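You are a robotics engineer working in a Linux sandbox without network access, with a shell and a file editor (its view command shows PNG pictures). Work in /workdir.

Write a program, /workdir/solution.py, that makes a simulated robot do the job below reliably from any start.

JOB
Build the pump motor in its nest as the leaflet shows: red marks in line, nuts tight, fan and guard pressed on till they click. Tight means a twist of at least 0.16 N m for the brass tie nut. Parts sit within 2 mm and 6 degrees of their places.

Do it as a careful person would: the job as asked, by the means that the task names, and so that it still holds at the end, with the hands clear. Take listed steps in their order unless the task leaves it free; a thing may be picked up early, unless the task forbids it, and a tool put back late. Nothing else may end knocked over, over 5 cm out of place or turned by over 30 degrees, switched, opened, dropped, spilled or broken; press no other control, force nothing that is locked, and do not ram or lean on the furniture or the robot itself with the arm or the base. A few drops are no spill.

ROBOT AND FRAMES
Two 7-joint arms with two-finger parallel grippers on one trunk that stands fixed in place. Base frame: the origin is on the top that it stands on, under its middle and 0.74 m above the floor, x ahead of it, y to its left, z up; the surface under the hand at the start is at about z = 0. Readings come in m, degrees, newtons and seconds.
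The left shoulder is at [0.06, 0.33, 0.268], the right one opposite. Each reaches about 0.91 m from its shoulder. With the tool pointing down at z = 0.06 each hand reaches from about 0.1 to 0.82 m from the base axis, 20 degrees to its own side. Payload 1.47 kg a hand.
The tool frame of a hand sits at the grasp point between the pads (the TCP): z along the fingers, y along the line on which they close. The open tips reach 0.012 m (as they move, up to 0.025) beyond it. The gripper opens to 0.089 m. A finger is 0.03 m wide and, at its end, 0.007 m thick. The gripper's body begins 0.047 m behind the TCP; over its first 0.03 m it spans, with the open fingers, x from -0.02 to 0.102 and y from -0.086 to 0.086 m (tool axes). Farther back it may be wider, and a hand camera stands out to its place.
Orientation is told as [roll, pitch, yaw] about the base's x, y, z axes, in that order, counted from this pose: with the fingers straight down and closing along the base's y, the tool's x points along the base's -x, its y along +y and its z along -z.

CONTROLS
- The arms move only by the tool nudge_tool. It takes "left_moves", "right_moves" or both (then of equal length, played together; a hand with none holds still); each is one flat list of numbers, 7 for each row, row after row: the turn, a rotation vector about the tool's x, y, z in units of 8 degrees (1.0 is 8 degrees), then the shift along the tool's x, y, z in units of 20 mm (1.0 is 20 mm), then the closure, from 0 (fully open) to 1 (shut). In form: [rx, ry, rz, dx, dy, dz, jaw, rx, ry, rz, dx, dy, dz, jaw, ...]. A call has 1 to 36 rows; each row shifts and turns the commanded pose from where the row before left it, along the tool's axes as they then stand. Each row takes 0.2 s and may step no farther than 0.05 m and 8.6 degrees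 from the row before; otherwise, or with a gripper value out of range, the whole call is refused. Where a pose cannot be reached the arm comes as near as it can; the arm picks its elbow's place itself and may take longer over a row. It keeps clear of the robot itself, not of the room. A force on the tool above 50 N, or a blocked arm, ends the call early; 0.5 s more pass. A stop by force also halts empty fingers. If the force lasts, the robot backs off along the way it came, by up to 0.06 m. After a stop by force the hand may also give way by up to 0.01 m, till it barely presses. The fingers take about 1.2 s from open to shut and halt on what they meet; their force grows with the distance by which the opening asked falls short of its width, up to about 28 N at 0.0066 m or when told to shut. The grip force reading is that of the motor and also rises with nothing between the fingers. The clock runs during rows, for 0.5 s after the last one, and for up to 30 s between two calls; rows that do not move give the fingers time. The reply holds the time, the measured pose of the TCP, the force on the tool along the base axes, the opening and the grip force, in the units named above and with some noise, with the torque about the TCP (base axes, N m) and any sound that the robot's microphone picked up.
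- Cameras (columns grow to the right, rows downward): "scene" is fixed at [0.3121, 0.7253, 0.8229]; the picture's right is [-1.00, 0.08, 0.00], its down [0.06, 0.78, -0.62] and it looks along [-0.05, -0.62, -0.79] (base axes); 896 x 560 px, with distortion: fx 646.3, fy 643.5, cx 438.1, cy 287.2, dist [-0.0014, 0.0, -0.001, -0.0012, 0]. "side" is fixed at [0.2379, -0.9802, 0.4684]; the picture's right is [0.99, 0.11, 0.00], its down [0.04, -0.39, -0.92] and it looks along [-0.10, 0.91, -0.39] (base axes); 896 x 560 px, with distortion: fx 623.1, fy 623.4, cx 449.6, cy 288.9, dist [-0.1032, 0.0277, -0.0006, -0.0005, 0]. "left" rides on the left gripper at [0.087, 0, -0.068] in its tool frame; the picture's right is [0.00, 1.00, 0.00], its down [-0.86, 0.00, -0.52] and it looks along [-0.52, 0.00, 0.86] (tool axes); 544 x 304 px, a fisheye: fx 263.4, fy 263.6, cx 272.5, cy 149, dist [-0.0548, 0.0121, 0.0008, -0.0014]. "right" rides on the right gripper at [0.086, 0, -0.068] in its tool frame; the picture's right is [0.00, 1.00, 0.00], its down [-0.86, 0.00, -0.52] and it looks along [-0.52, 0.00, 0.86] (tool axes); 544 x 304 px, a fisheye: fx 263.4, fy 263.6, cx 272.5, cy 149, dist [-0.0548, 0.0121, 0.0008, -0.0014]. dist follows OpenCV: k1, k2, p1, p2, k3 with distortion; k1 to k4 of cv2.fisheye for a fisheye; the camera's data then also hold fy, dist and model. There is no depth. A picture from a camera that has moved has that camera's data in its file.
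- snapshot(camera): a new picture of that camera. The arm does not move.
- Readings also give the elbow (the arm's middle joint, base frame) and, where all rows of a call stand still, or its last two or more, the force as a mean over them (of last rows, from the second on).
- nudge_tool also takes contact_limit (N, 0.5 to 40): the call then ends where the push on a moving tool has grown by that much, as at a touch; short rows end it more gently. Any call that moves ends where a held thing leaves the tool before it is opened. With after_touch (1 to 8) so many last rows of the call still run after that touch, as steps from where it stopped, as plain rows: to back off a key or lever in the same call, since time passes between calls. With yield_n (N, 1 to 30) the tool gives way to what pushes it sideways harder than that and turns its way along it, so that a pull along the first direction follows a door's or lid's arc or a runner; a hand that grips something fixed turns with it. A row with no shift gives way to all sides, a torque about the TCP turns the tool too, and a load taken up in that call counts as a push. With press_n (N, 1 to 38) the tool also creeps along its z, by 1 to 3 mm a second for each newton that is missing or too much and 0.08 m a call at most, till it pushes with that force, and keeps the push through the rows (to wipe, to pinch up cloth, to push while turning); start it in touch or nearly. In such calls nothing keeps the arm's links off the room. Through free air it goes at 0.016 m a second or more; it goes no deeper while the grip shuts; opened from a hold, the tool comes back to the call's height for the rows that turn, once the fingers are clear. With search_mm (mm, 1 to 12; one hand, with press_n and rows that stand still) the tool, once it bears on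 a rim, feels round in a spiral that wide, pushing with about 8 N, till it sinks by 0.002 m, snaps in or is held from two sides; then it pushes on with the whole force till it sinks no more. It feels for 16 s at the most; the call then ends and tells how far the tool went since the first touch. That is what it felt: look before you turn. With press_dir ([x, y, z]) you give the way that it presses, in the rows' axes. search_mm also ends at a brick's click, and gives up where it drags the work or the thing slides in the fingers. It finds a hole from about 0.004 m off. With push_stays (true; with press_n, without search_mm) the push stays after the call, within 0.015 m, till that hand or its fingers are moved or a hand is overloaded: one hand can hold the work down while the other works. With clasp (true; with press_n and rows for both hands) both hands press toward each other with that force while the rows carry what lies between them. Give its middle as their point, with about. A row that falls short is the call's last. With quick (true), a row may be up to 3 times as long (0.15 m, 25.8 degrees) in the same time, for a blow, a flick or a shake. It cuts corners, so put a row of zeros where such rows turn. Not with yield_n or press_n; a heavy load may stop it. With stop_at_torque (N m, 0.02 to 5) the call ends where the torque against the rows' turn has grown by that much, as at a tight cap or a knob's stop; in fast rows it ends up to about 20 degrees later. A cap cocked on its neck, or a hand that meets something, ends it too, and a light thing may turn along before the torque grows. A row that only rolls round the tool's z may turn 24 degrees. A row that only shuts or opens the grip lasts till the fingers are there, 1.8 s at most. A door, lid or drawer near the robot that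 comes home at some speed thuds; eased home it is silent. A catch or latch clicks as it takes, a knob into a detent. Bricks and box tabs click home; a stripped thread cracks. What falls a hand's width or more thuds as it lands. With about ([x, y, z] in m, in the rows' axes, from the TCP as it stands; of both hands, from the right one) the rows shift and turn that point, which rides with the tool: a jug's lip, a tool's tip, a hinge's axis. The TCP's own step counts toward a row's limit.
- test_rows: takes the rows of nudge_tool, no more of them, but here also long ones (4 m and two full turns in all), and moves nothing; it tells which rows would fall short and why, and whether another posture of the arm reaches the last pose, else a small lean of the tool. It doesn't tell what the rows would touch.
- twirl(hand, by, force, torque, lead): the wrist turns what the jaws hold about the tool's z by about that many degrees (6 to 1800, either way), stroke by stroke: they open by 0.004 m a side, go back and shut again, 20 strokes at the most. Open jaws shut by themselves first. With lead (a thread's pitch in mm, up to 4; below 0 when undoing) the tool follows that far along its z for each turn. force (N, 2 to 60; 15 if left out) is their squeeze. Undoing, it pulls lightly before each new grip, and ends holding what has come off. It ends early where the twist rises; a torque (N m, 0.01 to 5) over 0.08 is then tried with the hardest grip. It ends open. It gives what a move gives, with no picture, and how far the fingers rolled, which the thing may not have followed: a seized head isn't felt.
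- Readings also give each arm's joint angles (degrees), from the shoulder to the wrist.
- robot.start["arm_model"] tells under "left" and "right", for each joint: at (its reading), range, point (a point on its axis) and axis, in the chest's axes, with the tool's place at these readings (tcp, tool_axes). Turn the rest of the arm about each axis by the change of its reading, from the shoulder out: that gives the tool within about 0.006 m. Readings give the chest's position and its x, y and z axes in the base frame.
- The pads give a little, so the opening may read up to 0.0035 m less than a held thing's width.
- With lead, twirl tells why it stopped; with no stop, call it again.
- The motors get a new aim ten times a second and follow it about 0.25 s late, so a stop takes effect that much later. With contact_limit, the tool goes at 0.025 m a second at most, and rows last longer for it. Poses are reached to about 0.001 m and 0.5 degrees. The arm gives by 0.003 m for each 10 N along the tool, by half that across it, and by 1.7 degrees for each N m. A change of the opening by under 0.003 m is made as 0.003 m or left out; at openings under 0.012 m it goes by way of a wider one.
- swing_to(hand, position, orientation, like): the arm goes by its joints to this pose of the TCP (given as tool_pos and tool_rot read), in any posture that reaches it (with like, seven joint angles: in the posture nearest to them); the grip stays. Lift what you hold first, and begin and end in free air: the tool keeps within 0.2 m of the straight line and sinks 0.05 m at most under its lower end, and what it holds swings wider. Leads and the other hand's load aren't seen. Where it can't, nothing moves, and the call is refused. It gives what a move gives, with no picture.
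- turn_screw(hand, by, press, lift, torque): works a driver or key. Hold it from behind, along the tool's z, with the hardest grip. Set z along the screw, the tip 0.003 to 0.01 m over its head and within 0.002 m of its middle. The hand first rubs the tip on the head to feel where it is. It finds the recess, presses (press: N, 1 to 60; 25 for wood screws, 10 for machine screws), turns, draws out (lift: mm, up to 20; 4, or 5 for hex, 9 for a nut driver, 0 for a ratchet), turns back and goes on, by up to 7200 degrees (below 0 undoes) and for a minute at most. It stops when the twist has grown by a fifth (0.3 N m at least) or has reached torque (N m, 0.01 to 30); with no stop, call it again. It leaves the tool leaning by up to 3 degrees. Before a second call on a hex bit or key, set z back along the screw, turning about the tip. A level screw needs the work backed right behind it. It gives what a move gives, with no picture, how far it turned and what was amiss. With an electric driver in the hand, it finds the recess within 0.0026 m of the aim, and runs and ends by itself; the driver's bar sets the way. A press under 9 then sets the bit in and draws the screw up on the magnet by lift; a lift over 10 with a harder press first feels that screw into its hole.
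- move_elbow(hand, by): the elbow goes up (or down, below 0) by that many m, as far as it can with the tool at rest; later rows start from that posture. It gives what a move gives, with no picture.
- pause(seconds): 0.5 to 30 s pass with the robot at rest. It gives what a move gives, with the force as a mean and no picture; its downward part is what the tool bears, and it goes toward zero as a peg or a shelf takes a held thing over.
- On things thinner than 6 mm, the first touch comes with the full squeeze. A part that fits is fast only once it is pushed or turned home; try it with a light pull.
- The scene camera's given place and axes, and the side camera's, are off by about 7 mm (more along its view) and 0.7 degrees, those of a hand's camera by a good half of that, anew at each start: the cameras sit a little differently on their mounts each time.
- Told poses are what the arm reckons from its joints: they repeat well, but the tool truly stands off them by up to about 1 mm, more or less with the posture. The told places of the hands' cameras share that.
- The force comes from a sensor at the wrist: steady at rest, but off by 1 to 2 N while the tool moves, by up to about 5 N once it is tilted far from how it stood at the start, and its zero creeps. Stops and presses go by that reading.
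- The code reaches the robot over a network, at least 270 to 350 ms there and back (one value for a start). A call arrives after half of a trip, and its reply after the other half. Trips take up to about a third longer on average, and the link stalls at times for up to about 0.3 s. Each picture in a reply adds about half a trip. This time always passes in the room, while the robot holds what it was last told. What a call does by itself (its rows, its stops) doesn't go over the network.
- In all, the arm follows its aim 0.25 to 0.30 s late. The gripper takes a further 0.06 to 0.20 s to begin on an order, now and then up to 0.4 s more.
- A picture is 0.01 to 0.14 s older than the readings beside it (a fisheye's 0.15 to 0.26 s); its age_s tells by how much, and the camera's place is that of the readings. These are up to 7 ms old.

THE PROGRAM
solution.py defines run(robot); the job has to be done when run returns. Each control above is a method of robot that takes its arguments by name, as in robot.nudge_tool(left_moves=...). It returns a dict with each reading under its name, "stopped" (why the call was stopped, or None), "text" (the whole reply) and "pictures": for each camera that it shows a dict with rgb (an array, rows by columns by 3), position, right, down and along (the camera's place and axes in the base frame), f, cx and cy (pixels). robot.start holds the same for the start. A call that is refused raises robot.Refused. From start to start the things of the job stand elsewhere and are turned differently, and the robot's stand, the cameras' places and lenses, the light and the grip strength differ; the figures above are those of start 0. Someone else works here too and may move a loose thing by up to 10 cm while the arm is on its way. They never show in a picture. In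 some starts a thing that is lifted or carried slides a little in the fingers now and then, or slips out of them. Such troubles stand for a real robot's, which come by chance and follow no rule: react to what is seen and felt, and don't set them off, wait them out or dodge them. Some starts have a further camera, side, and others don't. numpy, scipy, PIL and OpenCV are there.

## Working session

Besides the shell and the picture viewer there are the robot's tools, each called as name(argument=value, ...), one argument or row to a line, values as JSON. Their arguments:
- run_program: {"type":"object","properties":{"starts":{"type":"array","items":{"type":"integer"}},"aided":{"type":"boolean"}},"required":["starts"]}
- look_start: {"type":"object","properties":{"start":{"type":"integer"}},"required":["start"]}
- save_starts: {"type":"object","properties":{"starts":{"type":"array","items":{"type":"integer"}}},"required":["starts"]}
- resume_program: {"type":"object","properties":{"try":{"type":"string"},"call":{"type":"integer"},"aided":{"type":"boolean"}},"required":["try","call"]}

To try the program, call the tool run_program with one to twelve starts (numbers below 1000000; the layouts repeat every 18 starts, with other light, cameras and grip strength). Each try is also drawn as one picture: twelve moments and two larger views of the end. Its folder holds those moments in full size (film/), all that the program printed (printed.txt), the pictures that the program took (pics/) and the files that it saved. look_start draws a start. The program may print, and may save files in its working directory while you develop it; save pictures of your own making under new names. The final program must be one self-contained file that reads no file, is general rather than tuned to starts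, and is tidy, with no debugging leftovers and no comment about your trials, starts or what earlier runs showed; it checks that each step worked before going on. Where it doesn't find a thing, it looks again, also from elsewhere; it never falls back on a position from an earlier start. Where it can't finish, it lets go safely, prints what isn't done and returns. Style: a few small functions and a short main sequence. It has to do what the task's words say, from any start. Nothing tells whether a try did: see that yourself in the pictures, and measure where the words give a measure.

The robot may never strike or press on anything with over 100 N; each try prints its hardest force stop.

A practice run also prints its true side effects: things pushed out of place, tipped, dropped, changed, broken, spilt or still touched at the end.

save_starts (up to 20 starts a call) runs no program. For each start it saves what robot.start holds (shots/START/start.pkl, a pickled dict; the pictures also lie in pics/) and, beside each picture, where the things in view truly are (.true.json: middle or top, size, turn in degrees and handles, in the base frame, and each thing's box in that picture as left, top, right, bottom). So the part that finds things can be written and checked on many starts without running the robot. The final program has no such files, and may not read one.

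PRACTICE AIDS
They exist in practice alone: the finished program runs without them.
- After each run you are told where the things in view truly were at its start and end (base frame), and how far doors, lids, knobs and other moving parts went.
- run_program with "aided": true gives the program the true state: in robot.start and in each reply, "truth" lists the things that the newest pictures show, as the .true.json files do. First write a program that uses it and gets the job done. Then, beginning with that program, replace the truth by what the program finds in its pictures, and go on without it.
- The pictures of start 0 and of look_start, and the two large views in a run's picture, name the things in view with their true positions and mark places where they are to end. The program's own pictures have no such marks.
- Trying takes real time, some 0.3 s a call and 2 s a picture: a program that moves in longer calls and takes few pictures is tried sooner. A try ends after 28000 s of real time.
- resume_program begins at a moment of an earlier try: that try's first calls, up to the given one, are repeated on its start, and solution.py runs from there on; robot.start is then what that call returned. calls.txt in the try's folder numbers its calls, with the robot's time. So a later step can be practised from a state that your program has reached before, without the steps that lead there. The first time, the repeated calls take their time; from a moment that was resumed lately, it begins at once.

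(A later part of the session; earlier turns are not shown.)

```bash
cd /workdir; cat src/p6* src/p8*
```

```text
# ---------------------------------------------------------------- finding and measuring parts

SURVEY = [(x * (-1) ** row - 0.03, y, 0) for row, y in enumerate(np.linspace(0.5, -0.5, 6)) for x in (0.13, -0.13)]
SEARCH = [(x, y, 0) for x in (-0.28, -0.06, 0.16) for y in np.linspace(-0.66, 0.66, 7)]


def fit_part(views, thing, aside, up, rock):
    """The worth and the place of a part's outline, within so many mm aside and up, and degrees of tilt."""
    worth, pose = fit_pose(views, thing.kind.outline, thing.pose, (aside, aside, up, rock, rock, 3 if thing.kind.period else 0.01))
    return worth, Thing(thing.kind, pose)


def judge(views, thing, free=False):
    """How sure it is that a part is about there (1 is sure enough), and its exact place. If free, it may rise and tilt."""
    alike, thing = refine(views, thing, (2.5, 2.5, 2 * free, 7 * free, 7 * free, 6), 6 if free else 4)
    if thing.aslant > 60:
        return alike / 0.5, thing
    worth, thing = fit_part(views, thing, 2, 3 if free else 0.2, 5 if free else 0.05)
    return np.sqrt(max(alike, 0) * worth) / 0.48, thing


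def measure(views, thing):
    """As judge; the part keeps its height and tilt unless the views clearly show others."""
    free = judge(views, thing, free=True)
    kept = judge(views, free[1].levelled if free[1].plain else thing)
    return free if not free[1].plain and free[0] > kept[0] + 0.15 else kept


def surest(findings):
    return max(findings, key=lambda finding: finding[0], default=(0, None))


def inspect(cell, kind, spot):
    """Looks for a part round a spot; from two more sides where it doesn't plainly stand there. Returns as judge."""
    views = [cell.look_at(spot * [1, 1, 0])]
    if views[0] is None:
        return 0, None
    search = [(views[0], spot, 0.13)]
    best = surest(judge(views, thing) for _, thing in recognise(views, kind, [kind.rest], search)[:3])
    if best[0] >= 1:
        return best
    found = recognise(views, kind, [kind.rest] + kind.fallen, search)
    if not found or found[0][0] < 0.3:
        return best
    spot, heading = found[0][1].centre, yaw_of(views[0].tool)
    for toward in (heading + 60, heading - 60):
        places = [(aside, toward + more, 0) for aside in (0.1, 0.15) for more in (0, 45, -45)]
        views += filter(None, [cell.look_at(spot, places=places, arms=[views[0].arm])])
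    return surest([best] + [measure(views, thing) for thing in [thing for _, thing in found if apart(thing.centre, spot) < 0.025][:4]])


def hints(views, kind, rests, count):
    found = recognise(views, kind, rests, [(view, view.eye, 0.55 * view.eye[2]) for view in views])
    return [thing.centre for alike, thing in found[:count] if alike > 0.25]


def leads(cell, kind, last, survey):
    """Spots at which to look for a part: where it was last, where a survey hints at it, then all over the bench."""
    if last:
        yield last.centre
    for rests in ([kind.rest], kind.fallen):
        yield from hints(survey, kind, rests, 3)
    for spot in sorted(carry(cell.nest, SEARCH), key=lambda spot: apart(spot, last.centre if last else cell.nest[:3, 3])):
        yield from hints(list(filter(None, [cell.look_at(spot, 0.1)])), kind, [kind.rest] + kind.fallen, 2)


def locate(cell, kind, survey=()):
    """Finds a part that is not yet known. The longer nothing better turns up, the less sure a find has to be."""
    last = next((thing for thing in cell.lost if thing.kind is kind), None)
    best, visited = (0, None), []
    for spot in leads(cell, kind, last, survey):
        if all(apart(spot, each) > 0.04 for each in visited):
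            best = surest([best, inspect(cell, kind, spot)])
            visited.append(spot)
        if best[0] >= max(0.75, 1.06 - 0.06 * len(visited)):
            break
    if best[0] < 0.7:
        raise Trouble(f"the {kind.name} can't be found")
    cell.lost = [thing for thing in cell.lost if thing is not last]
    cell.things.append(best[1])
    return best[1]


def whereabouts(cell, kind):
    """The part of a kind that was handled last; it is looked for if it is lost."""
    if any(thing.kind is kind for thing in cell.lost):
        return locate(cell, kind)
    return [thing for thing in cell.things if thing.kind is kind][-1]


def confirm(cell, thing, finding):
    """Updates a part's place from a finding, or counts the part as lost."""
    cell.things.remove(thing)
    if finding[0] < 0.6:
        cell.lost.append(thing)
        raise Mishap(f"the {thing.kind.name} is not where it was")
    cell.things.append(finding[1])
    return finding[1]


def in_sight(view, outline, pose, cylinders):
    """The part of an outline that no cylinder hides."""
    points = carry(pose, outline[:, :3])
    rays = points + np.linspace(0.01, 0.8, 40)[:, None, None] * (view.eye - points)
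    room = distance_to(np.c_[rays.reshape(-1, 3), np.zeros(rays.size // 3)], cylinders)
    return outline[room.reshape(len(rays), -1).min(0) > 0.5 * MM]


def motor_outline(cell, view, hiding):
    """The edges of the motor as far as it is built, or else of the nest, that a view shows past some cylinders."""
    layers = [(thing.kind.outline, step.seat) for thing, step in zip(cell.built, STEPS)] or [(NEST, inv(cell.motor) @ cell.nest)]
    shown = []
    for index, (outline, seat) in enumerate(layers):
        covers = np.concatenate([hiding] + [thing.cylinders for thing in cell.built[index + 1:]])
        outline = in_sight(view, outline, cell.motor @ seat, covers)
        shown.append(np.column_stack([carry(seat, outline[:, :3]), outline[:, 3:] @ seat[:2, :2].T]))
    return np.concatenate(shown)


def sight_motor(cell, view, held=None):
    """The worth and the motor's pose as a view shows it past a held part."""
    outline = motor_outline(cell, view, Thing(held.kind, view.tool @ held.pose).cylinders if held else MAST)
    steps = np.arange(-3, 3.1, 0.75)
    pose = scan_outline([view], outline, cell.motor @ lattice(x=steps, y=steps, yaw=(0, -2, 2)))
    return fit_pose([view], outline, pose, (1.5, 1.5, 0.01, 0.01, 0.01, 1.5), (2, 1.5, 1, 1))


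def sight_load(views, load):
    """The held part as views of it show it, and whether it has slid in the fingers."""
    views = [copy.copy(view) for view in views]
    for view in views:
        view.pose = views[-1].pose
    tool, kept = views[-1].tool, fit_part(views, load, 1, 0.2, 0.1)
    pads = tool @ frame([0, 0, 0.02])
    slides = pads @ lattice(x=np.arange(-8, 8.1), z=np.arange(-3, 10.1), pitch=range(-15, 16, 5)) @ inv(pads)
    slid = fit_part(views, Thing(load.kind, scan_outline(views, load.kind.outline, slides @ load.pose)), 1, 1, 2)
    moved = np.abs(slid[1].balls - kept[1].balls).max() > 1.5 * MM
    return (slid[1], True) if moved and slid[0] > kept[0] + 0.12 else (kept[1], False)


def seated(cell, view, step):
    """Whether a view shows a part at its seat rather than anywhere above it."""
    seat = sight_motor(cell, view)[1] @ step.seat
    pose = scan_outline([view], step.kind.outline, seat @ lattice(x=(0, -0.6, 0.6), y=(0, -0.6, 0.6), z=range(-1, 12)))
    worth, thing = fit_part([view], Thing(step.kind, pose), 0.5, 1, 0.05)
    return worth > 0.15 and thing.position[2] - seat[2, 3] < 3 * MM


def find_nest(cell):
    """Finds the nest and, behind it, the leaflet; where they don't show, the hands look round from higher up."""
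    views = [View(picture) for picture in cell.robot.start["pictures"].values()]
    for heading in (0, 50, -50, None):
        score, nest = spot_nest(views)
        if score > 0.05:
            turned = [nest @ upright([0, 0, 0], degrees) for degrees in (0, 90, -90) if abs(yaw_of(nest) + degrees) < 75]
            score, cell.leaflet, cell.nest = surest((*fit_leaflet(views, each), each) for each in turned)
            if score > 0.25 * len(views):
                return
        if heading is None:
            raise Trouble("the nest and the leaflet can't be found")
        for arm in cell.arms:
            arm.move(tool_pose([0.3, 0.2 * arm.side, 0.4], yaw_of(arm.pose) + heading, 10))
        views = [arm.look() for arm in cell.arms] + [View(cell.robot.snapshot(camera="scene")["pictures"]["scene"])]


def calibrate_cameras(cell):
    """Learns from views of the nest how each hand's camera truly sits, and where the nest is."""
    for arm in cell.arms:
        middle, views = cell.nest[:3, 3], []
        for twist, higher, aside in ((-135, 0, 0), (-45, 0, 0), (0, 0.09, 0), (0, 0, 0.11), (45, 0, 0), (135, 0, 0)):
            heading = bearing(middle - arm.shoulder) + twist
            places = [(aside + more, heading + toward, up) for more in (0, 0.06) for toward in (0, 90, 180, 270) for up in (0, 0.05)]
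            views += filter(None, [cell.look_at(middle, higher, places, [arm], [heading + more for more in (0, -20, 20)])])
        if len(views) < 2:
            raise Trouble(f"the {arm.name} hand can't look at the nest")
        arm.mount, cell.nest, worth = calibrate(views, cell.nest)
        if worth < 0.2:
            raise Trouble(f"the {arm.name} camera doesn't show the nest clearly")
    cell.motor = cell.nest @ upright([0, 0, 0], -90)

# ---------------------------------------------------------------- handling parts

NUT_TORQUE = 0.24


def reach_over(cell, thing, step):
    """Brings an open hand over a part."""
    for taking in itertools.islice(takings(cell, thing, step), 6):
        taking.arm.open_to(approach_gap(thing.kind))
        if cell.goto(taking.arm, taking.way[0], taking.joints):
            return taking
    raise Trouble(f"no hand can get at the {thing.kind.name}")


def take(cell, thing, step):
    """Grips a part and lifts it."""
    taking = reach_over(cell, thing, step)
    arm, kind, planned = taking.arm, thing.kind, taking.thing.pose @ taking.grasp
    views = [cell.screen(arm.look(), thing)]
    thing = confirm(cell, thing, judge(views, taking.thing))
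    arm.descend(taking.way[1:])
    views.append(cell.screen(arm.look(), thing))
    thing = confirm(cell, thing, measure(views, thing))
    pose = (fit_part(views[1:], thing, 2, 0.2, 0.05)[1] if thing.plain else thing).pose @ taking.grasp
    if norm(pose[:3, 3] - planned[:3, 3]) > 8 * MM or np.abs(pose - planned).max() > 0.15 or thing.plain != taking.thing.plain:
        raise Mishap(f"the {kind.name} lies otherwise than it seemed")
    back = taking.way[1][:3, 3] - planned[:3, 3]
    arm.way = [point + pose[:3, 3] - planned[:3, 3] for point in [taking.way[1][:3, 3], *arm.way]]
    if not arm.move(shifted(pose, back * 0.01 / norm(back)), 5 * MM, contact_limit=5)["stopped"]:
        arm.move(pose, 2.5 * MM, contact_limit=5)
    if norm(arm.pose[:3, 3] - pose[:3, 3]) < 3 * MM:
        arm.grip()
    if not -4 * MM < arm.gap - kind.width * MM < 3 * MM:
        cell.spoilt.append(pose)
        arm.open_to(approach_gap(kind))
        raise Mishap(f"the fingers didn't close on the {kind.name}")
    held = inv(arm.pose) @ pose @ inv(taking.grasp)
    held[1, 3] = inv(taking.grasp)[1, 3]
    cell.things.remove(thing)
    arm.held = Thing(kind, held)
    arm.withdraw()
    return taking


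def set_aside(cell, arm, step):
    """Sets the held part down on a bare spot."""
    for thing, pose, way, joints in itertools.islice(puttings(cell, arm, step), 8):
        if cell.goto(arm, way[0], joints):
            cell.screen(arm.look())
            if cell.crowding(thing.balls) == 0:
                break
    else:
        raise Trouble(f"there is no bare spot for the {arm.held.kind.name}")
    arm.descend(way[1:] + [shifted(pose, 0.014 * UP)])
    for _ in range(2):
        if arm.pose[2, 3] > pose[2, 3] + 2.5 * MM:
            arm.move(shifted(pose, -5 * MM * UP), 0.8 * MM, contact_limit=3)
    arm.open_to(approach_gap(thing.kind))
    if thing.plain:
        cell.things.append(thing.levelled)
    else:
        cell.lost.append(thing)
    arm.withdraw()


def line_up(cell, arm, step):
    """Brings the held part over its seat and measures both. Returns the tool's pose with the part home."""
    for spin, way, joints in itertools.islice(fittings(cell, step, arm, arm.held), 4):
        if cell.goto(arm, way[0], joints):
            break
    else:
        raise Mishap(f"the {arm.name} hand can't bring the {step.kind.name} over the motor")
    views = [arm.look()]
    arm.move(way[1], 0.02)
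    arm.descend(way[2:])
    views.append(arm.look())
    load, slid = sight_load(views, arm.load)
    moved, arm.held = np.abs(load.balls - arm.load.balls).max(), Thing(step.kind, inv(arm.pose) @ load.pose)
    if slid and moved > 4 * MM:
        raise Mishap(f"the {step.kind.name} slid in the fingers")
    first, second = (sight_motor(cell, view, arm.held)[1] for view in views)
    cell.motor = upright((first + second)[:3, 3] * [0.5, 0.5, 0], yaw_of(first + second))
    return cell.motor @ step.seat @ upright([0, 0, 0], spin) @ inv(arm.held.pose)


def insert(arm, step, home):
    """Lowers the held part to its seat, feeling for the way in where it catches."""
    def at(height):
        return shifted(home, (height - step.place[2]) * MM * UP)

    def short():
        return (arm.pose[2, 3] - home[2, 3]) / MM - step.drop

    hover, deepest = arm.pose[2, 3], step.place[2] + step.drop - 4
    arm.way.insert(0, np.r_[home[:2, 3], hover])
    for height, row in ((step.entry + 6, 5), (step.entry + 4, 2), (step.entry - 6, 1), (deepest, 1.2)):
        if height >= deepest and arm.move(at(height), row * MM, rest=2, contact_limit=4)["stopped"]:
            break
    if short() > 1.5:
        arm.nudge(arm.still(3), press_n=8, search_mm=3)
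        arm.way[0][:2] = arm.pose[:2, 3]
    if short() > 2.5:
        raise Mishap(f"the {step.kind.name} stuck {short():.0f} mm short of its seat")


def tighten(cell, arm, home):
    """Runs the held nut down its stud till it is tight."""
    nut, arm.held = arm.load, None
    for _ in range(5):
        reply = cell.call("twirl", hand=arm.name, by=1800, force=15, torque=NUT_TORQUE, lead=1.0)
        if reply["stopped"]:
            break
    arm.open_to(arm.gap)


def clicked(arm, travel, force):
    return "snap" in arm.rise(-travel, 0.5 * MM, contact_limit=force)["text"]


def press_on(arm, kind):
    """Presses the held part on till it clicks: in the grip, or else with the fingertips on its top."""
    top = arm.load.position[2] + kind.height
    if clicked(arm, 0.011, 27):
        return
    arm.open_to(kind.width * MM + 0.006)
    arm.rise(top + 0.012 + tip_reach(0.014) - arm.pose[2, 3], 0.01)
    arm.open_to(0.014)
    arm.rise(-0.008, 0.002, contact_limit=4)
    if not clicked(arm, 0.015, 35):
        raise Trouble(f"the {kind.name} doesn't click")


def fit(cell, step):
    """Brings a part home and makes it fast. Tells whether it could be taken for that."""
    taking = take(cell, whereabouts(cell, step.kind), step)
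    arm = taking.arm
    if taking.rank != DIRECT:
        return False
    home = line_up(cell, arm, step)
    insert(arm, step, home)
    if step.kind is NUT:
        tighten(cell, arm, home)
    elif step.kind in (FAN, GUARD):
        press_on(arm, step.kind)
    if arm.held:
        arm.open_to(step.kind.width * MM + 0.006)
    arm.withdraw()
    if not seated(cell, arm.look(), step):
        raise Trouble(f"the {step.kind.name} doesn't sit right")
    cell.built.append(Thing(step.kind, cell.motor @ step.seat))
    return True


def lay_flat(cell, step):
    """Takes up a part that leans on something else. Tells whether it lies flat."""
    thing = whereabouts(cell, step.kind)
    return thing.aslant < 12 or not take(cell, thing, step)


def free_hands(cell, step):
    """Brings the hands up and sets down what they hold."""
    for arm in cell.arms:
        arm.withdraw()
        if arm.held:
            set_aside(cell, arm, step)


def persist(cell, action, step):
    """Repeats an action till it has worked."""
    for _ in range(14):
        try:
            free_hands(cell, step)
            if action(cell, step):
                return
        except (Mishap, cell.robot.Refused) as mishap:
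            print(f"Trying again: {mishap}.")
    raise Trouble(f"the {step.kind.name} can't be handled")


def take_stock(cell):
    """Finds every part, the tall ones first, and lays flat those that lean on something."""
    survey = list(filter(None, (cell.look_at(spot, 0.145) for spot in carry(cell.nest, SURVEY))))
    for step in sorted(STEPS, key=lambda step: -step.kind.height):
        thing = locate(cell, step.kind, survey)
        persist(cell, lay_flat, step)
        for view in survey:
            view.hide(filling(thing.cylinders))
        if thing not in cell.things:
            survey += filter(None, [cell.look_at(thing.centre)])


def clear_hands(cell):
    """Sets down what is still held and parks the arms."""
    try:
        free_hands(cell, STEPS[min(len(cell.built), len(STEPS) - 1)])
        for arm in cell.arms if cell.motor is not None else ():
            arm.parked = arm.parked or any(cell.travel(arm, *spot) for spot in cell.parkings(arm))
    except (Mishap, Trouble, cell.robot.Refused) as trouble:
        print(f"The hands are not clear: {trouble}.")


def run(robot):
    cell = Cell(robot)
    try:
        find_nest(cell)
        calibrate_cameras(cell)
        take_stock(cell)
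        for step in STEPS:
            persist(cell, fit, step)
        print("The pump motor is built.")
    except (Trouble, Mishap, robot.Refused) as trouble:
        print(f"Stopped: {trouble}. Not fitted: {', '.join(step.kind.name for step in STEPS[len(cell.built):])}.")
    clear_hands(cell)
```

```bash
cd /workdir; cat src/p1* src/p2* src/p3z*
```

```text
# ---------------------------------------------------------------- pictures

METAL, BLACK, BRASS, COPPER, RED, BLUE, SHADOW, SHADE, BENCH = range(9)
PALETTE = np.array([(92, 89, 87), (34, 34, 34), (100, 86, 27), (95, 50, 25), (125, 42, 45),
                    (28, 79, 153), (14, 19, 14), (37, 53, 43), (50, 75, 60)], np.float32)


def tone(rgb):
    """Redness, blueness and brightness, counted from the bench's in steps that tell parts apart."""
    red, green, blue = np.moveaxis(np.log((rgb + 6) / (PALETTE[BENCH] + 6)), -1, 0)
    tones = np.stack([(red - green) / 0.4, (blue - green) / 0.45, green / 1.2], -1)
    return np.clip(tones, [-1.5, -2, -1], [2.7, 2, 0.2]).astype(np.float32)


def cleared(tones):
    plate = np.clip(2 - norm((tones - [0.97, 0.45, -0.5]) / [0.4, 0.4, 0.3], axis=-1), 0, 1)
    nest = np.clip(2 - norm((tones - [2.1, -0.45, 0]) / [0.6, 0.35, 0.6], axis=-1), 0, 1)
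    return (tones * (1 - 0.85 * np.maximum(plate, nest)[..., None])).astype(np.float32)


def told_place(picture):
    axes = np.array([picture["right"], picture["down"], picture["along"]], float).T
    return frame(picture["position"], Rotation.from_matrix(axes).as_matrix())


class View:
    """A picture with its lens and place, and the arm that took it."""

    def __init__(self, picture, arm=None):
        self.picture, self.arm = picture, arm
        self.rgb = np.asarray(picture["rgb"])
        self.pose = arm.pose @ arm.mount if arm else told_place(picture)
        self.usable = np.zeros(self.rgb.shape[:2], np.float32)
        self.usable[2:-2, 2:-2] = 1
        if arm:
            self.tool = arm.pose
            rows, columns = np.indices(self.usable.shape)
            self.usable[np.hypot(columns - picture["cx"], rows - picture["cy"]) > picture["f"]] = 0
            for corners in finger_boxes(arm.gap):
                outline = cv2.convexHull(self.pixels(carry(self.tool, corners)).astype(np.int32))
                cv2.fillConvexPoly(self.usable, outline, 0)
                cv2.polylines(self.usable, [outline], True, 0, 5)

    @property
    def eye(self):
        return self.pose[:3, 3]

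    def blurred(self, pixels):
        return cv2.GaussianBlur(self.rgb.astype(np.float32), (0, 0), pixels)

    def slopes(self):
        return [cv2.Scharr(self.blurred(0.6), -1, *order) / 32 for order in ((1, 0), (0, 1))]

    def tones(self):
        """The picture's tones, balanced by the bench in it."""
        rgb = self.blurred(0.5)
        greenish = (norm(tone(rgb)[..., :2], axis=-1) < 0.55) & (rgb[..., 1] > 35) & (self.usable > 0)
        return tone(rgb * (PALETTE[BENCH] * 1.12 / np.median(rgb[greenish], 0) if greenish.sum() > 500 else 1))

    def cleared(self):
        """The tones with the nest and the dark fixture plates taken for bench."""
        return cleared(self.tones)

    def hide(self, balls):
        """Leaves out what lies behind these balls."""
        distances = norm(balls[:, :3] - self.eye, axis=1)
        ahead = (balls[:, :3] - self.eye) @ self.pose[:3, 2] > 0.2 * distances
        sizes = self.picture["f"] * np.arcsin(np.minimum(balls[:, 3] / distances, 0.9))
        for pixel, size in zip(self.pixels(balls[ahead, :3]), sizes[ahead]):
            cv2.circle(self.usable, np.round(pixel).astype(int), round(size), 0, -1)

    def bare(self, points):
        """Whether the bench's green shows at these points, and whether they are in the picture at all."""
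        pixels = self.pixels(points)
        return norm(sample(self.tones, pixels)[..., :2], axis=-1) < 0.5, sample(self.usable, pixels) > 0.99

    def pixels(self, points, pose=None):
        pose = self.pose if pose is None else pose
        x, y, z = np.moveaxis((points - pose[:3, 3]) @ pose[:3, :3], -1, 0)
        lens, k = self.picture, self.picture["dist"]
        off = np.hypot(x, y) + 1e-12
        angle = np.arctan2(off, z)
        if lens["model"] == "fisheye":
            t = np.minimum(angle, 1.5)
            scale = t * np.polyval([*k[3::-1], 1], t * t) / off
            x, y = x * scale, y * scale
        else:
            scale = np.tan(np.minimum(angle, 0.85)) / off
            x, y = x * scale, y * scale
            r2 = x * x + y * y
            gain = 1 + r2 * (k[0] + r2 * (k[1] + r2 * k[4]))
            x, y = (x * gain + 2 * k[2] * x * y + k[3] * (r2 + 2 * x * x),
                    y * gain + 2 * k[3] * x * y + k[2] * (r2 + 2 * y * y))
        return np.stack([lens["f"] * x + lens["cx"], lens["fy"] * y + lens["cy"]], -1)


def sample(image, pixels, how=cv2.INTER_LINEAR):
    """The image's values at pixel places of any shape; zero outside it."""
    flat = pixels.reshape(-1, 2).astype(np.float32)
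    padded = np.concatenate([flat, np.zeros((-len(flat) % 256, 2), np.float32)]).reshape(-1, 256, 2)
    values = cv2.remap(image, padded, None, how).reshape(-1, *image.shape[2:])
    return values[:len(flat)].reshape(*pixels.shape[:-1], *image.shape[2:])


def grid(middle, half, step):
    """Points of a level square, indexed by x and then y."""
    steps = np.arange(-round(half / step), round(half / step) + 1) * step
    x, y = np.meshgrid(steps, steps, indexing="ij")
    return np.asarray(middle) + np.stack([x, y, 0 * x], -1)


def redness(rgb):
    """Above zero on the orange nest, below it on the green bench."""
    return (rgb[..., 0] - rgb[..., 1]) / (rgb[..., 0] + rgb[..., 1] + 20)


def spot_nest(views):
    """The nest's rough pose, with x toward the wall, or None."""
    step = 5 * MM
    points = grid([0.3, 0, 8 * MM], 0.55, step)
    layers = []
    for view in views:
        pixels = view.pixels(points)
        layers.append(np.clip(sample(redness(view.blurred(0.5)) * view.usable, pixels) / 0.1, -1, 1))
    best = (0.0, None)
    for yaw in range(-88, 90, 4):
        x, y, _ = np.moveaxis(np.abs(grid([0, 0, 0], 0.11, step) @ turn(UP, yaw)), -1, 0)
        beyond = np.maximum(x - 65 * MM, y - 52 * MM)
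        inside, around = (beyond < 0) & (np.hypot(x, y) > 40 * MM), (beyond > 0) & (beyond < 18 * MM)
        kernel = (inside / inside.sum() - around / around.sum()).astype(np.float32) / 2
        score = sum(np.maximum(cv2.filter2D(layer, -1, kernel), 0) ** 3 for layer in layers)
        peak = np.unravel_index(score.argmax(), score.shape)
        if score[peak] > best[0]:
            best = (score[peak], upright(points[peak] * [1, 1, 0], yaw))
    return best


def fit_leaflet(views, nest):
    """The pose behind the nest at which the foot of the leaflet's face stands out best from the bench, and its score."""
    deep, wide, high = LEAFLET
    aside, up = (each.ravel() for each in np.meshgrid(np.linspace(-0.245, 0.245, 22), (-0.09, -0.03, 0.03, 0.1, 0.2)))
    points = np.column_stack([(up - 1) * deep / 2 + np.minimum(up, 0) * deep, aside, np.maximum(up, 0) * high])
    inside, dice = (up > 0) & (np.abs(aside) < wide / 2), np.random.default_rng(0)
    middle, spreads = np.array([320, 0, 0, 0, 0, 0.0]), np.array([25, 55, 0, 0, 0, 10.0])
    for _ in range(8):
        values = dice.normal(middle, spreads, (400, 6))
        poses, scores = nest @ motions(values), 0
        for view in views:
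            bare, seen = view.bare(carry_many(poses, points))
            shares = [np.sum((seen * (bare - 0.5))[:, zone], 1) / zone.sum() for zone in (inside, ~inside)]
            scores = scores + np.maximum(shares[1] - shares[0], 0) ** 2
        best = values[np.argsort(-scores)[:30]]
        middle, spreads = best.mean(0), 0.3 * spreads + 0.8 * best.std(0)
    return scores.max(), poses[scores.argmax()]

# ---------------------------------------------------------------- fitting outlines to pictures

# An outline is rows of: x, y, z of a point on a level edge, and x, y of the way across that edge.

def rim(radius, z, middle=(0, 0), span=(0, 360)):
    """A round edge; sizes in mm."""
    count = int(np.ceil((span[1] - span[0]) / 360 * np.clip(3 * radius, 12, 60)))
    out = np.array([direction(span[0] + (span[1] - span[0]) * (i + 0.5) / count)[:2] for i in range(count)])
    return np.column_stack([(middle + radius * out) * MM, np.full(count, z * MM), out])


def edge(start, end, z):
    """A straight edge; sizes in mm."""
    run = np.subtract(end, start)
    count = int(np.ceil(np.hypot(*run) / 2.5))
    points = start + run * (np.arange(count)[:, None] + 0.5) / count
    return np.column_stack([points * MM, np.full(count, z * MM), np.tile([run[1], -run[0]] / np.hypot(*run), (count, 1))])


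def mirrored(*outlines, signs=((1, 1), (1, -1))):
    outline = np.concatenate(outlines)
    return np.concatenate([outline * [x, y, 1, x, y] for x, y in signs])


ALL_ROUND = ((1, 1), (1, -1), (-1, 1), (-1, -1))


def edge_strength(view, pixels, normals):
    """How sharply the colour changes along the normals."""
    across = sum(sample(slope, pixels) * normals[..., i:i + 1] for i, slope in enumerate(view.slopes))
    return np.sqrt(np.mean(across ** 2, -1)) * (sample(view.usable, pixels) > 0.99)


def project_outline(view, camera, pose, outline):
    """The pixels of an outline's points and the picture's directions across it."""
    points = carry(pose, outline[:, :3])
    tangents = np.cross(UP, np.c_[outline[:, 3:], 0 * outline[:, 0]]) @ pose[:3, :3].T
    pixels = view.pixels(points, camera)
    along = view.pixels(points + 0.2 * MM * tangents, camera) - pixels
    return pixels, along[:, ::-1] * [1, -1] / (norm(along, axis=1, keepdims=True) + 1e-9)


def nearest_edges(view, pixels, normals, reach):
    """How far along its normal each pixel is from a strong edge, and how much that edge counts."""
    steps = np.arange(-np.ceil(2 * reach) - 1, np.ceil(2 * reach) + 2) / 2
    strength = edge_strength(view, pixels[:, None] + steps[:, None] * normals[:, None], normals[:, None])
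    before, here, after = strength[:, :-2], strength[:, 1:-1], strength[:, 2:]
    peaks = (here >= before) & (here > after) & (before > 0) & (after > 0)
    worth = peaks * here ** 2 / (here ** 2 + 16) * np.exp(-(steps[1:-1] / reach) ** 2)
    best = np.arange(len(pixels)), worth.argmax(1)
    between = (after - before)[best] / (2 * np.maximum((2 * here - before - after)[best], 1e-6))
    return steps[1:-1][best[1]] + np.clip(between, -1, 1) / 2, worth[best]


def fit_outline(views, outline, placing, spreads, reaches):
    """The values that lay an outline best on the edges in the views, and the share of it that lies on one.

    placing(values, view) gives the camera's and the part's pose; spreads tell how far from zero the values may be."""
    spreads = np.array(spreads, float)
    values = np.zeros(len(spreads))
    for reach in reaches:
        normal, pull, support, seen = np.diag(0.25 / spreads ** 2), -0.25 * values / spreads ** 2, 0, 0
        for view in views:
            pixels, normals = project_outline(view, *placing(values, view), outline)
            misses, weights = nearest_edges(view, pixels, normals, reach)
            slopes = []
            for nudge in np.diag(spreads * 0.01):
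                camera, pose = placing(values + nudge, view)
                slopes.append(np.sum((view.pixels(carry(pose, outline[:, :3]), camera) - pixels) * normals, 1))
            slopes = np.array(slopes) / (spreads[:, None] * 0.01)
            support += np.sum(weights * (np.abs(misses) < 0.8))
            seen += np.sum(sample(view.usable, pixels))
            weights /= 1 + (2.5 * misses / reach) ** 2
            normal, pull = normal + slopes * weights @ slopes.T, pull + slopes @ (weights * misses)
        values = values + np.linalg.solve(normal, pull)
    return values, support / max(seen, len(outline) / 2)


def small_motion(values):
    """A pose from a shift (m) and a rotation vector (degrees)."""
    return frame(values[:3], turn(values[3:6], 1))


def scan_outline(views, outline, poses):
    """Of many like poses, the one at which most of an outline lies on edges."""
    scores = np.zeros(len(poses))
    for view, some in itertools.product(views, np.array_split(np.arange(len(poses)), 1 + len(poses) // 200)):
        _, normals = project_outline(view, view.pose, poses[some[0]], outline)
        strength = edge_strength(view, view.pixels(carry_many(poses[some], outline[:, :3])), normals)
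        scores[some] += np.mean(strength / (strength + 5), 1)
    return poses[scores.argmax()]


def fit_pose(views, outline, pose, spreads, reaches=(3, 2, 1.5, 1, 1)):
    """The worth and the pose of the best fit near a given pose. Spreads are in mm and degrees."""
    values, worth = fit_outline(views, outline, lambda values, view: (view.pose, pose @ small_motion(values)),
                                np.multiply(spreads, [MM] * 3 + [1] * 3), reaches)
    return worth, pose @ small_motion(values)


PLATE = mirrored(edge((67.35, 0), (67.35, 50), 10), edge((63, 54.55), (0, 54.55), 10), signs=ALL_ROUND)
NEST = np.concatenate([PLATE, mirrored(
    rim(40, 18, span=(27, 90)), rim(33.3, 18, span=(27, 90)), rim(31.5, 10, span=(27, 90)),
    rim(4.5, 11, middle=(58, 45)), signs=ALL_ROUND)])


def calibrate(views, nest):
    """From views of the nest: a hand camera's true place on the hand, the nest's pose, and the fit's worth."""
    mount = views[0].arm.mount
    nearby = nest @ lattice(x=range(-22, 23, 2), y=range(-22, 23, 2), yaw=range(-10, 11, 2))
    found = [scan_outline([view], NEST, nearby) for view in views]
    nest = upright(np.median([pose[:3, 3] for pose in found], 0), np.median([yaw_of(pose) for pose in found]))

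    def placing(values, view):
        return view.tool @ mount @ small_motion(values), nest @ upright([*values[6:8], 0], values[8])

    for outline, reaches in ((PLATE, (14, 10, 8, 6, 4, 3)), (NEST, (3, 2, 1.5, 1, 1, 1))):
        values, worth = fit_outline(views, outline, placing, [5 * MM] * 3 + [0.6] * 3 + [5 * MM] * 2 + [2], reaches)
        mount, nest = mount @ small_motion(values), placing(values, views[0])[1]
    return mount, nest, worth


# ---------------------------------------------------------------- recognising parts

def aspect(kind, pose, eye):
    """How a part looks to a hand camera at a place: points in its own frame, and the tone to be expected at each."""
    centre, size = kind.height / 2 * UP, np.hypot(kind.radius, kind.height / 2) + 5 * MM
    eye, step = carry(inv(pose), eye), np.clip(size / 32, 0.5 * MM, 1.2 * MM)
    distance = norm(eye - centre)
    axes = Rotation.align_vectors(eye - centre, UP)[0].as_matrix()
    rays = centre + grid([0, 0, 0], size, step) @ axes.T - eye
    rays /= norm(rays, axis=-1, keepdims=True)
    depth, colours, sure = np.full(rays.shape[:2], np.inf), np.full(rays.shape[:2], BENCH), np.ones(rays.shape[:2], bool)
    for *sizes, colour in kind.tubes:
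        reached, normals = meet_tube(eye, rays, *np.array(sizes) * MM)
        mirrors_bench = (rays - 2 * normals * np.sum(rays * normals, -1, keepdims=True)) @ pose[2, :3] < 0.1
        nearer = reached < depth
        depth[nearer], colours[nearer] = reached[nearer], colour
        sure[nearer] = ~(mirrors_bench[nearer] & (colour in (METAL, BRASS)))
    missed = np.isinf(depth)
    colours[missed & ndimage.binary_fill_holes(~missed)] = kind.hole
    away, nearest = ndimage.distance_transform_edt(missed, return_indices=True)
    tones = tone(cv2.GaussianBlur(PALETTE[colours], (0, 0), distance / 260 / step))
    chosen = np.random.default_rng(0).permutation(np.flatnonzero(sure & ((away * step < 5 * MM) | (colours != BENCH))))[:400]
    points = eye + rays * depth[tuple(nearest)][..., None]
    return points.reshape(-1, 3)[chosen], tones.reshape(-1, 3)[chosen], (colours >= SHADE).ravel()[chosen]


def meet_tube(eye, rays, x, y, inner, outer, bottom, top):
    """How far rays go till they meet an upright tube (infinite if they miss it), and its normals there."""
    start, flat = eye[:2] - (x, y), rays[..., :2]
    a, b = np.sum(flat ** 2, -1) + 1e-12, flat @ start

    def crossings(radius):
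        with np.errstate(invalid="ignore"):
            root = np.sqrt(b ** 2 - a * (start @ start - radius ** 2))
        return (-b - root) / a, (-b + root) / a

    (enter, leave), (bore, wall) = crossings(outer), crossings(inner)
    near, far = np.sort((np.array([bottom, top])[:, None, None] - eye[2]) / (rays[..., 2] + 1e-12), 0)
    reached = np.maximum(enter, near)
    reached = np.where((reached > bore) & (reached < wall), wall, reached)
    radial = start + flat * reached[..., None]
    normals = np.where((reached == near)[..., None], UP, np.dstack([radial / (norm(radial, axis=-1, keepdims=True) + 1e-12), 0 * a]))
    return np.where(reached <= np.minimum(leave, far), reached, np.inf), normals


def likeness(view, poses, points, tones, ground):
    """How well a view agrees with a part's aspect at each of many poses: 1 if fully, 0 if only by chance."""
    pixels = view.pixels(carry_many(poses, points))
    seen, plain, clear = (sample(image, pixels) for image in (view.usable, view.tones, view.cleared))

    def discord(roll):
        misses = np.where(np.roll(ground, roll)[:, None], clear, plain) - np.roll(tones, roll, 0)
        return np.sum(seen * (1 - np.exp(-np.einsum("pnc,pnc->pn", misses, misses))), 1) + 1e-6

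    return (1 - 2 * discord(0) / (discord(1) + discord(2))) * np.minimum(1, 1.3 * seen.mean(1))


def refine(views, thing, spreads, rounds=4, count=60):
    """The likeness and the place of a part near a given one. Spreads (mm, degrees) are along the base's axes."""
    aspects = [aspect(thing.kind, thing.pose, view.eye) for view in views]
    dice, middle, spreads = np.random.default_rng(0), np.zeros(6), np.array(spreads, float)
    pivot, idle = frame(thing.centre), thing.pose[:3, 2] * (thing.kind.period == 0)
    for _ in range(rounds):
        values = middle + np.vstack([np.zeros(6), dice.normal(0, spreads, (count, 6))])
        values[:, 3:] -= np.outer(values[:, 3:] @ idle, idle)
        poses = pivot @ motions(values) @ inv(pivot) @ thing.pose
        scores = np.mean([likeness(view, poses, *each) for view, each in zip(views, aspects)], 0)
        best = values[np.argsort(-scores)[:count // 8]]
        middle, spreads = best.mean(0), 0.3 * spreads + 0.8 * best.std(0)
    return scores.max(), Thing(thing.kind, poses[scores.argmax()])


def correlate(shown, points, tones, half):
    """How well tones at level points (in cells) go with a map of tones, at each shift."""
    shown, pattern = shown - tones.mean(0), np.zeros((2 * half + 1, 2 * half + 1, 4), np.float32)
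    tones = tones - tones.mean(0)
    np.add.at(pattern, tuple(np.round(points + half).astype(int).T[:2]), np.c_[tones, np.ones(len(tones))])
    spread = cv2.matchTemplate(np.sum(shown ** 2, -1), pattern[..., 3], cv2.TM_CCORR) + np.sum(tones ** 2)
    return 2 * cv2.matchTemplate(shown, pattern[..., :3], cv2.TM_CCORR) / spread


def candidates(view, kind, rest, middle, reach):
    """The likeliest places, within reach of a spot, of a part that rests in a given way."""
    points, tones, _ = aspect(kind, rest, 2 * view.eye[2] * UP)
    points, step = carry(rest, points), view.eye[2] / 170
    half = int(norm(points[:, :2], axis=1).max() / step) + 2
    spots = grid([*middle[:2], np.median(points[:, 2])], reach + half * step, step)
    pixels, spots = view.pixels(spots), spots[half:-half, half:-half]
    turns, found = range(0, 360 if 15 < tilt_of(rest) < 165 else kind.period, 12) or [0], []
    for image, expected in ((view.tones, tones), (view.cleared, cleared(tones))):
        shown = sample(image * view.usable[..., None], pixels)
        scores = [correlate(shown, points @ turn(UP, -degrees) / step, expected, half) for degrees in turns]
        best, scores = np.argmax(scores, 0), np.max(scores, 0) * (norm((spots - middle)[..., :2], axis=-1) < reach)
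        for _ in range(2):
            peak = np.unravel_index(scores.argmax(), scores.shape)
            found.append((scores[peak], Thing(kind, upright(spots[peak] * [1, 1, 0], turns[best[peak]]) @ rest)))
            scores[norm(spots - spots[peak], axis=-1) < 0.018] = 0
    return [each for each in found if each[0] > 0.3]


def best_views(views, thing, count):
    """The views that show a part best."""
    def worth(view):
        seen = sample(view.usable, view.pixels(thing.balls[:, :3])).mean()
        return (seen > 0.5) * seen ** 2 * (view.eye[2] / norm(view.eye - thing.position)) ** 4 / view.eye[2]

    return [view for view in sorted(views, key=worth, reverse=True)[:count] if worth(view) > 0]


def recognise(views, kind, rests, searches):
    """Places of a kind of part with their likeness, best first. A search is a view, a spot and a reach."""
    found = []
    for rest in rests:
        proposed = [each for view, *where in searches for each in candidates(view, kind, rest, *where)]
        tried = []
        for _, thing in sorted(proposed, key=lambda each: -each[0]):
            showing = best_views(views, thing, 3)
            new = all(np.sum(np.abs(thing.pose - each.pose)[:2] * [0.02, 0, 0.02, 1]) > 0.012 for each in tried)
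            if showing and new and len(tried) < min(2 + len(searches), 8):
                tried.append(thing)
                found.append(refine(showing, thing, (2, 2, 0, 0, 0, 6), 3, 40))
    return sorted(found, key=lambda each: -each[0])
```

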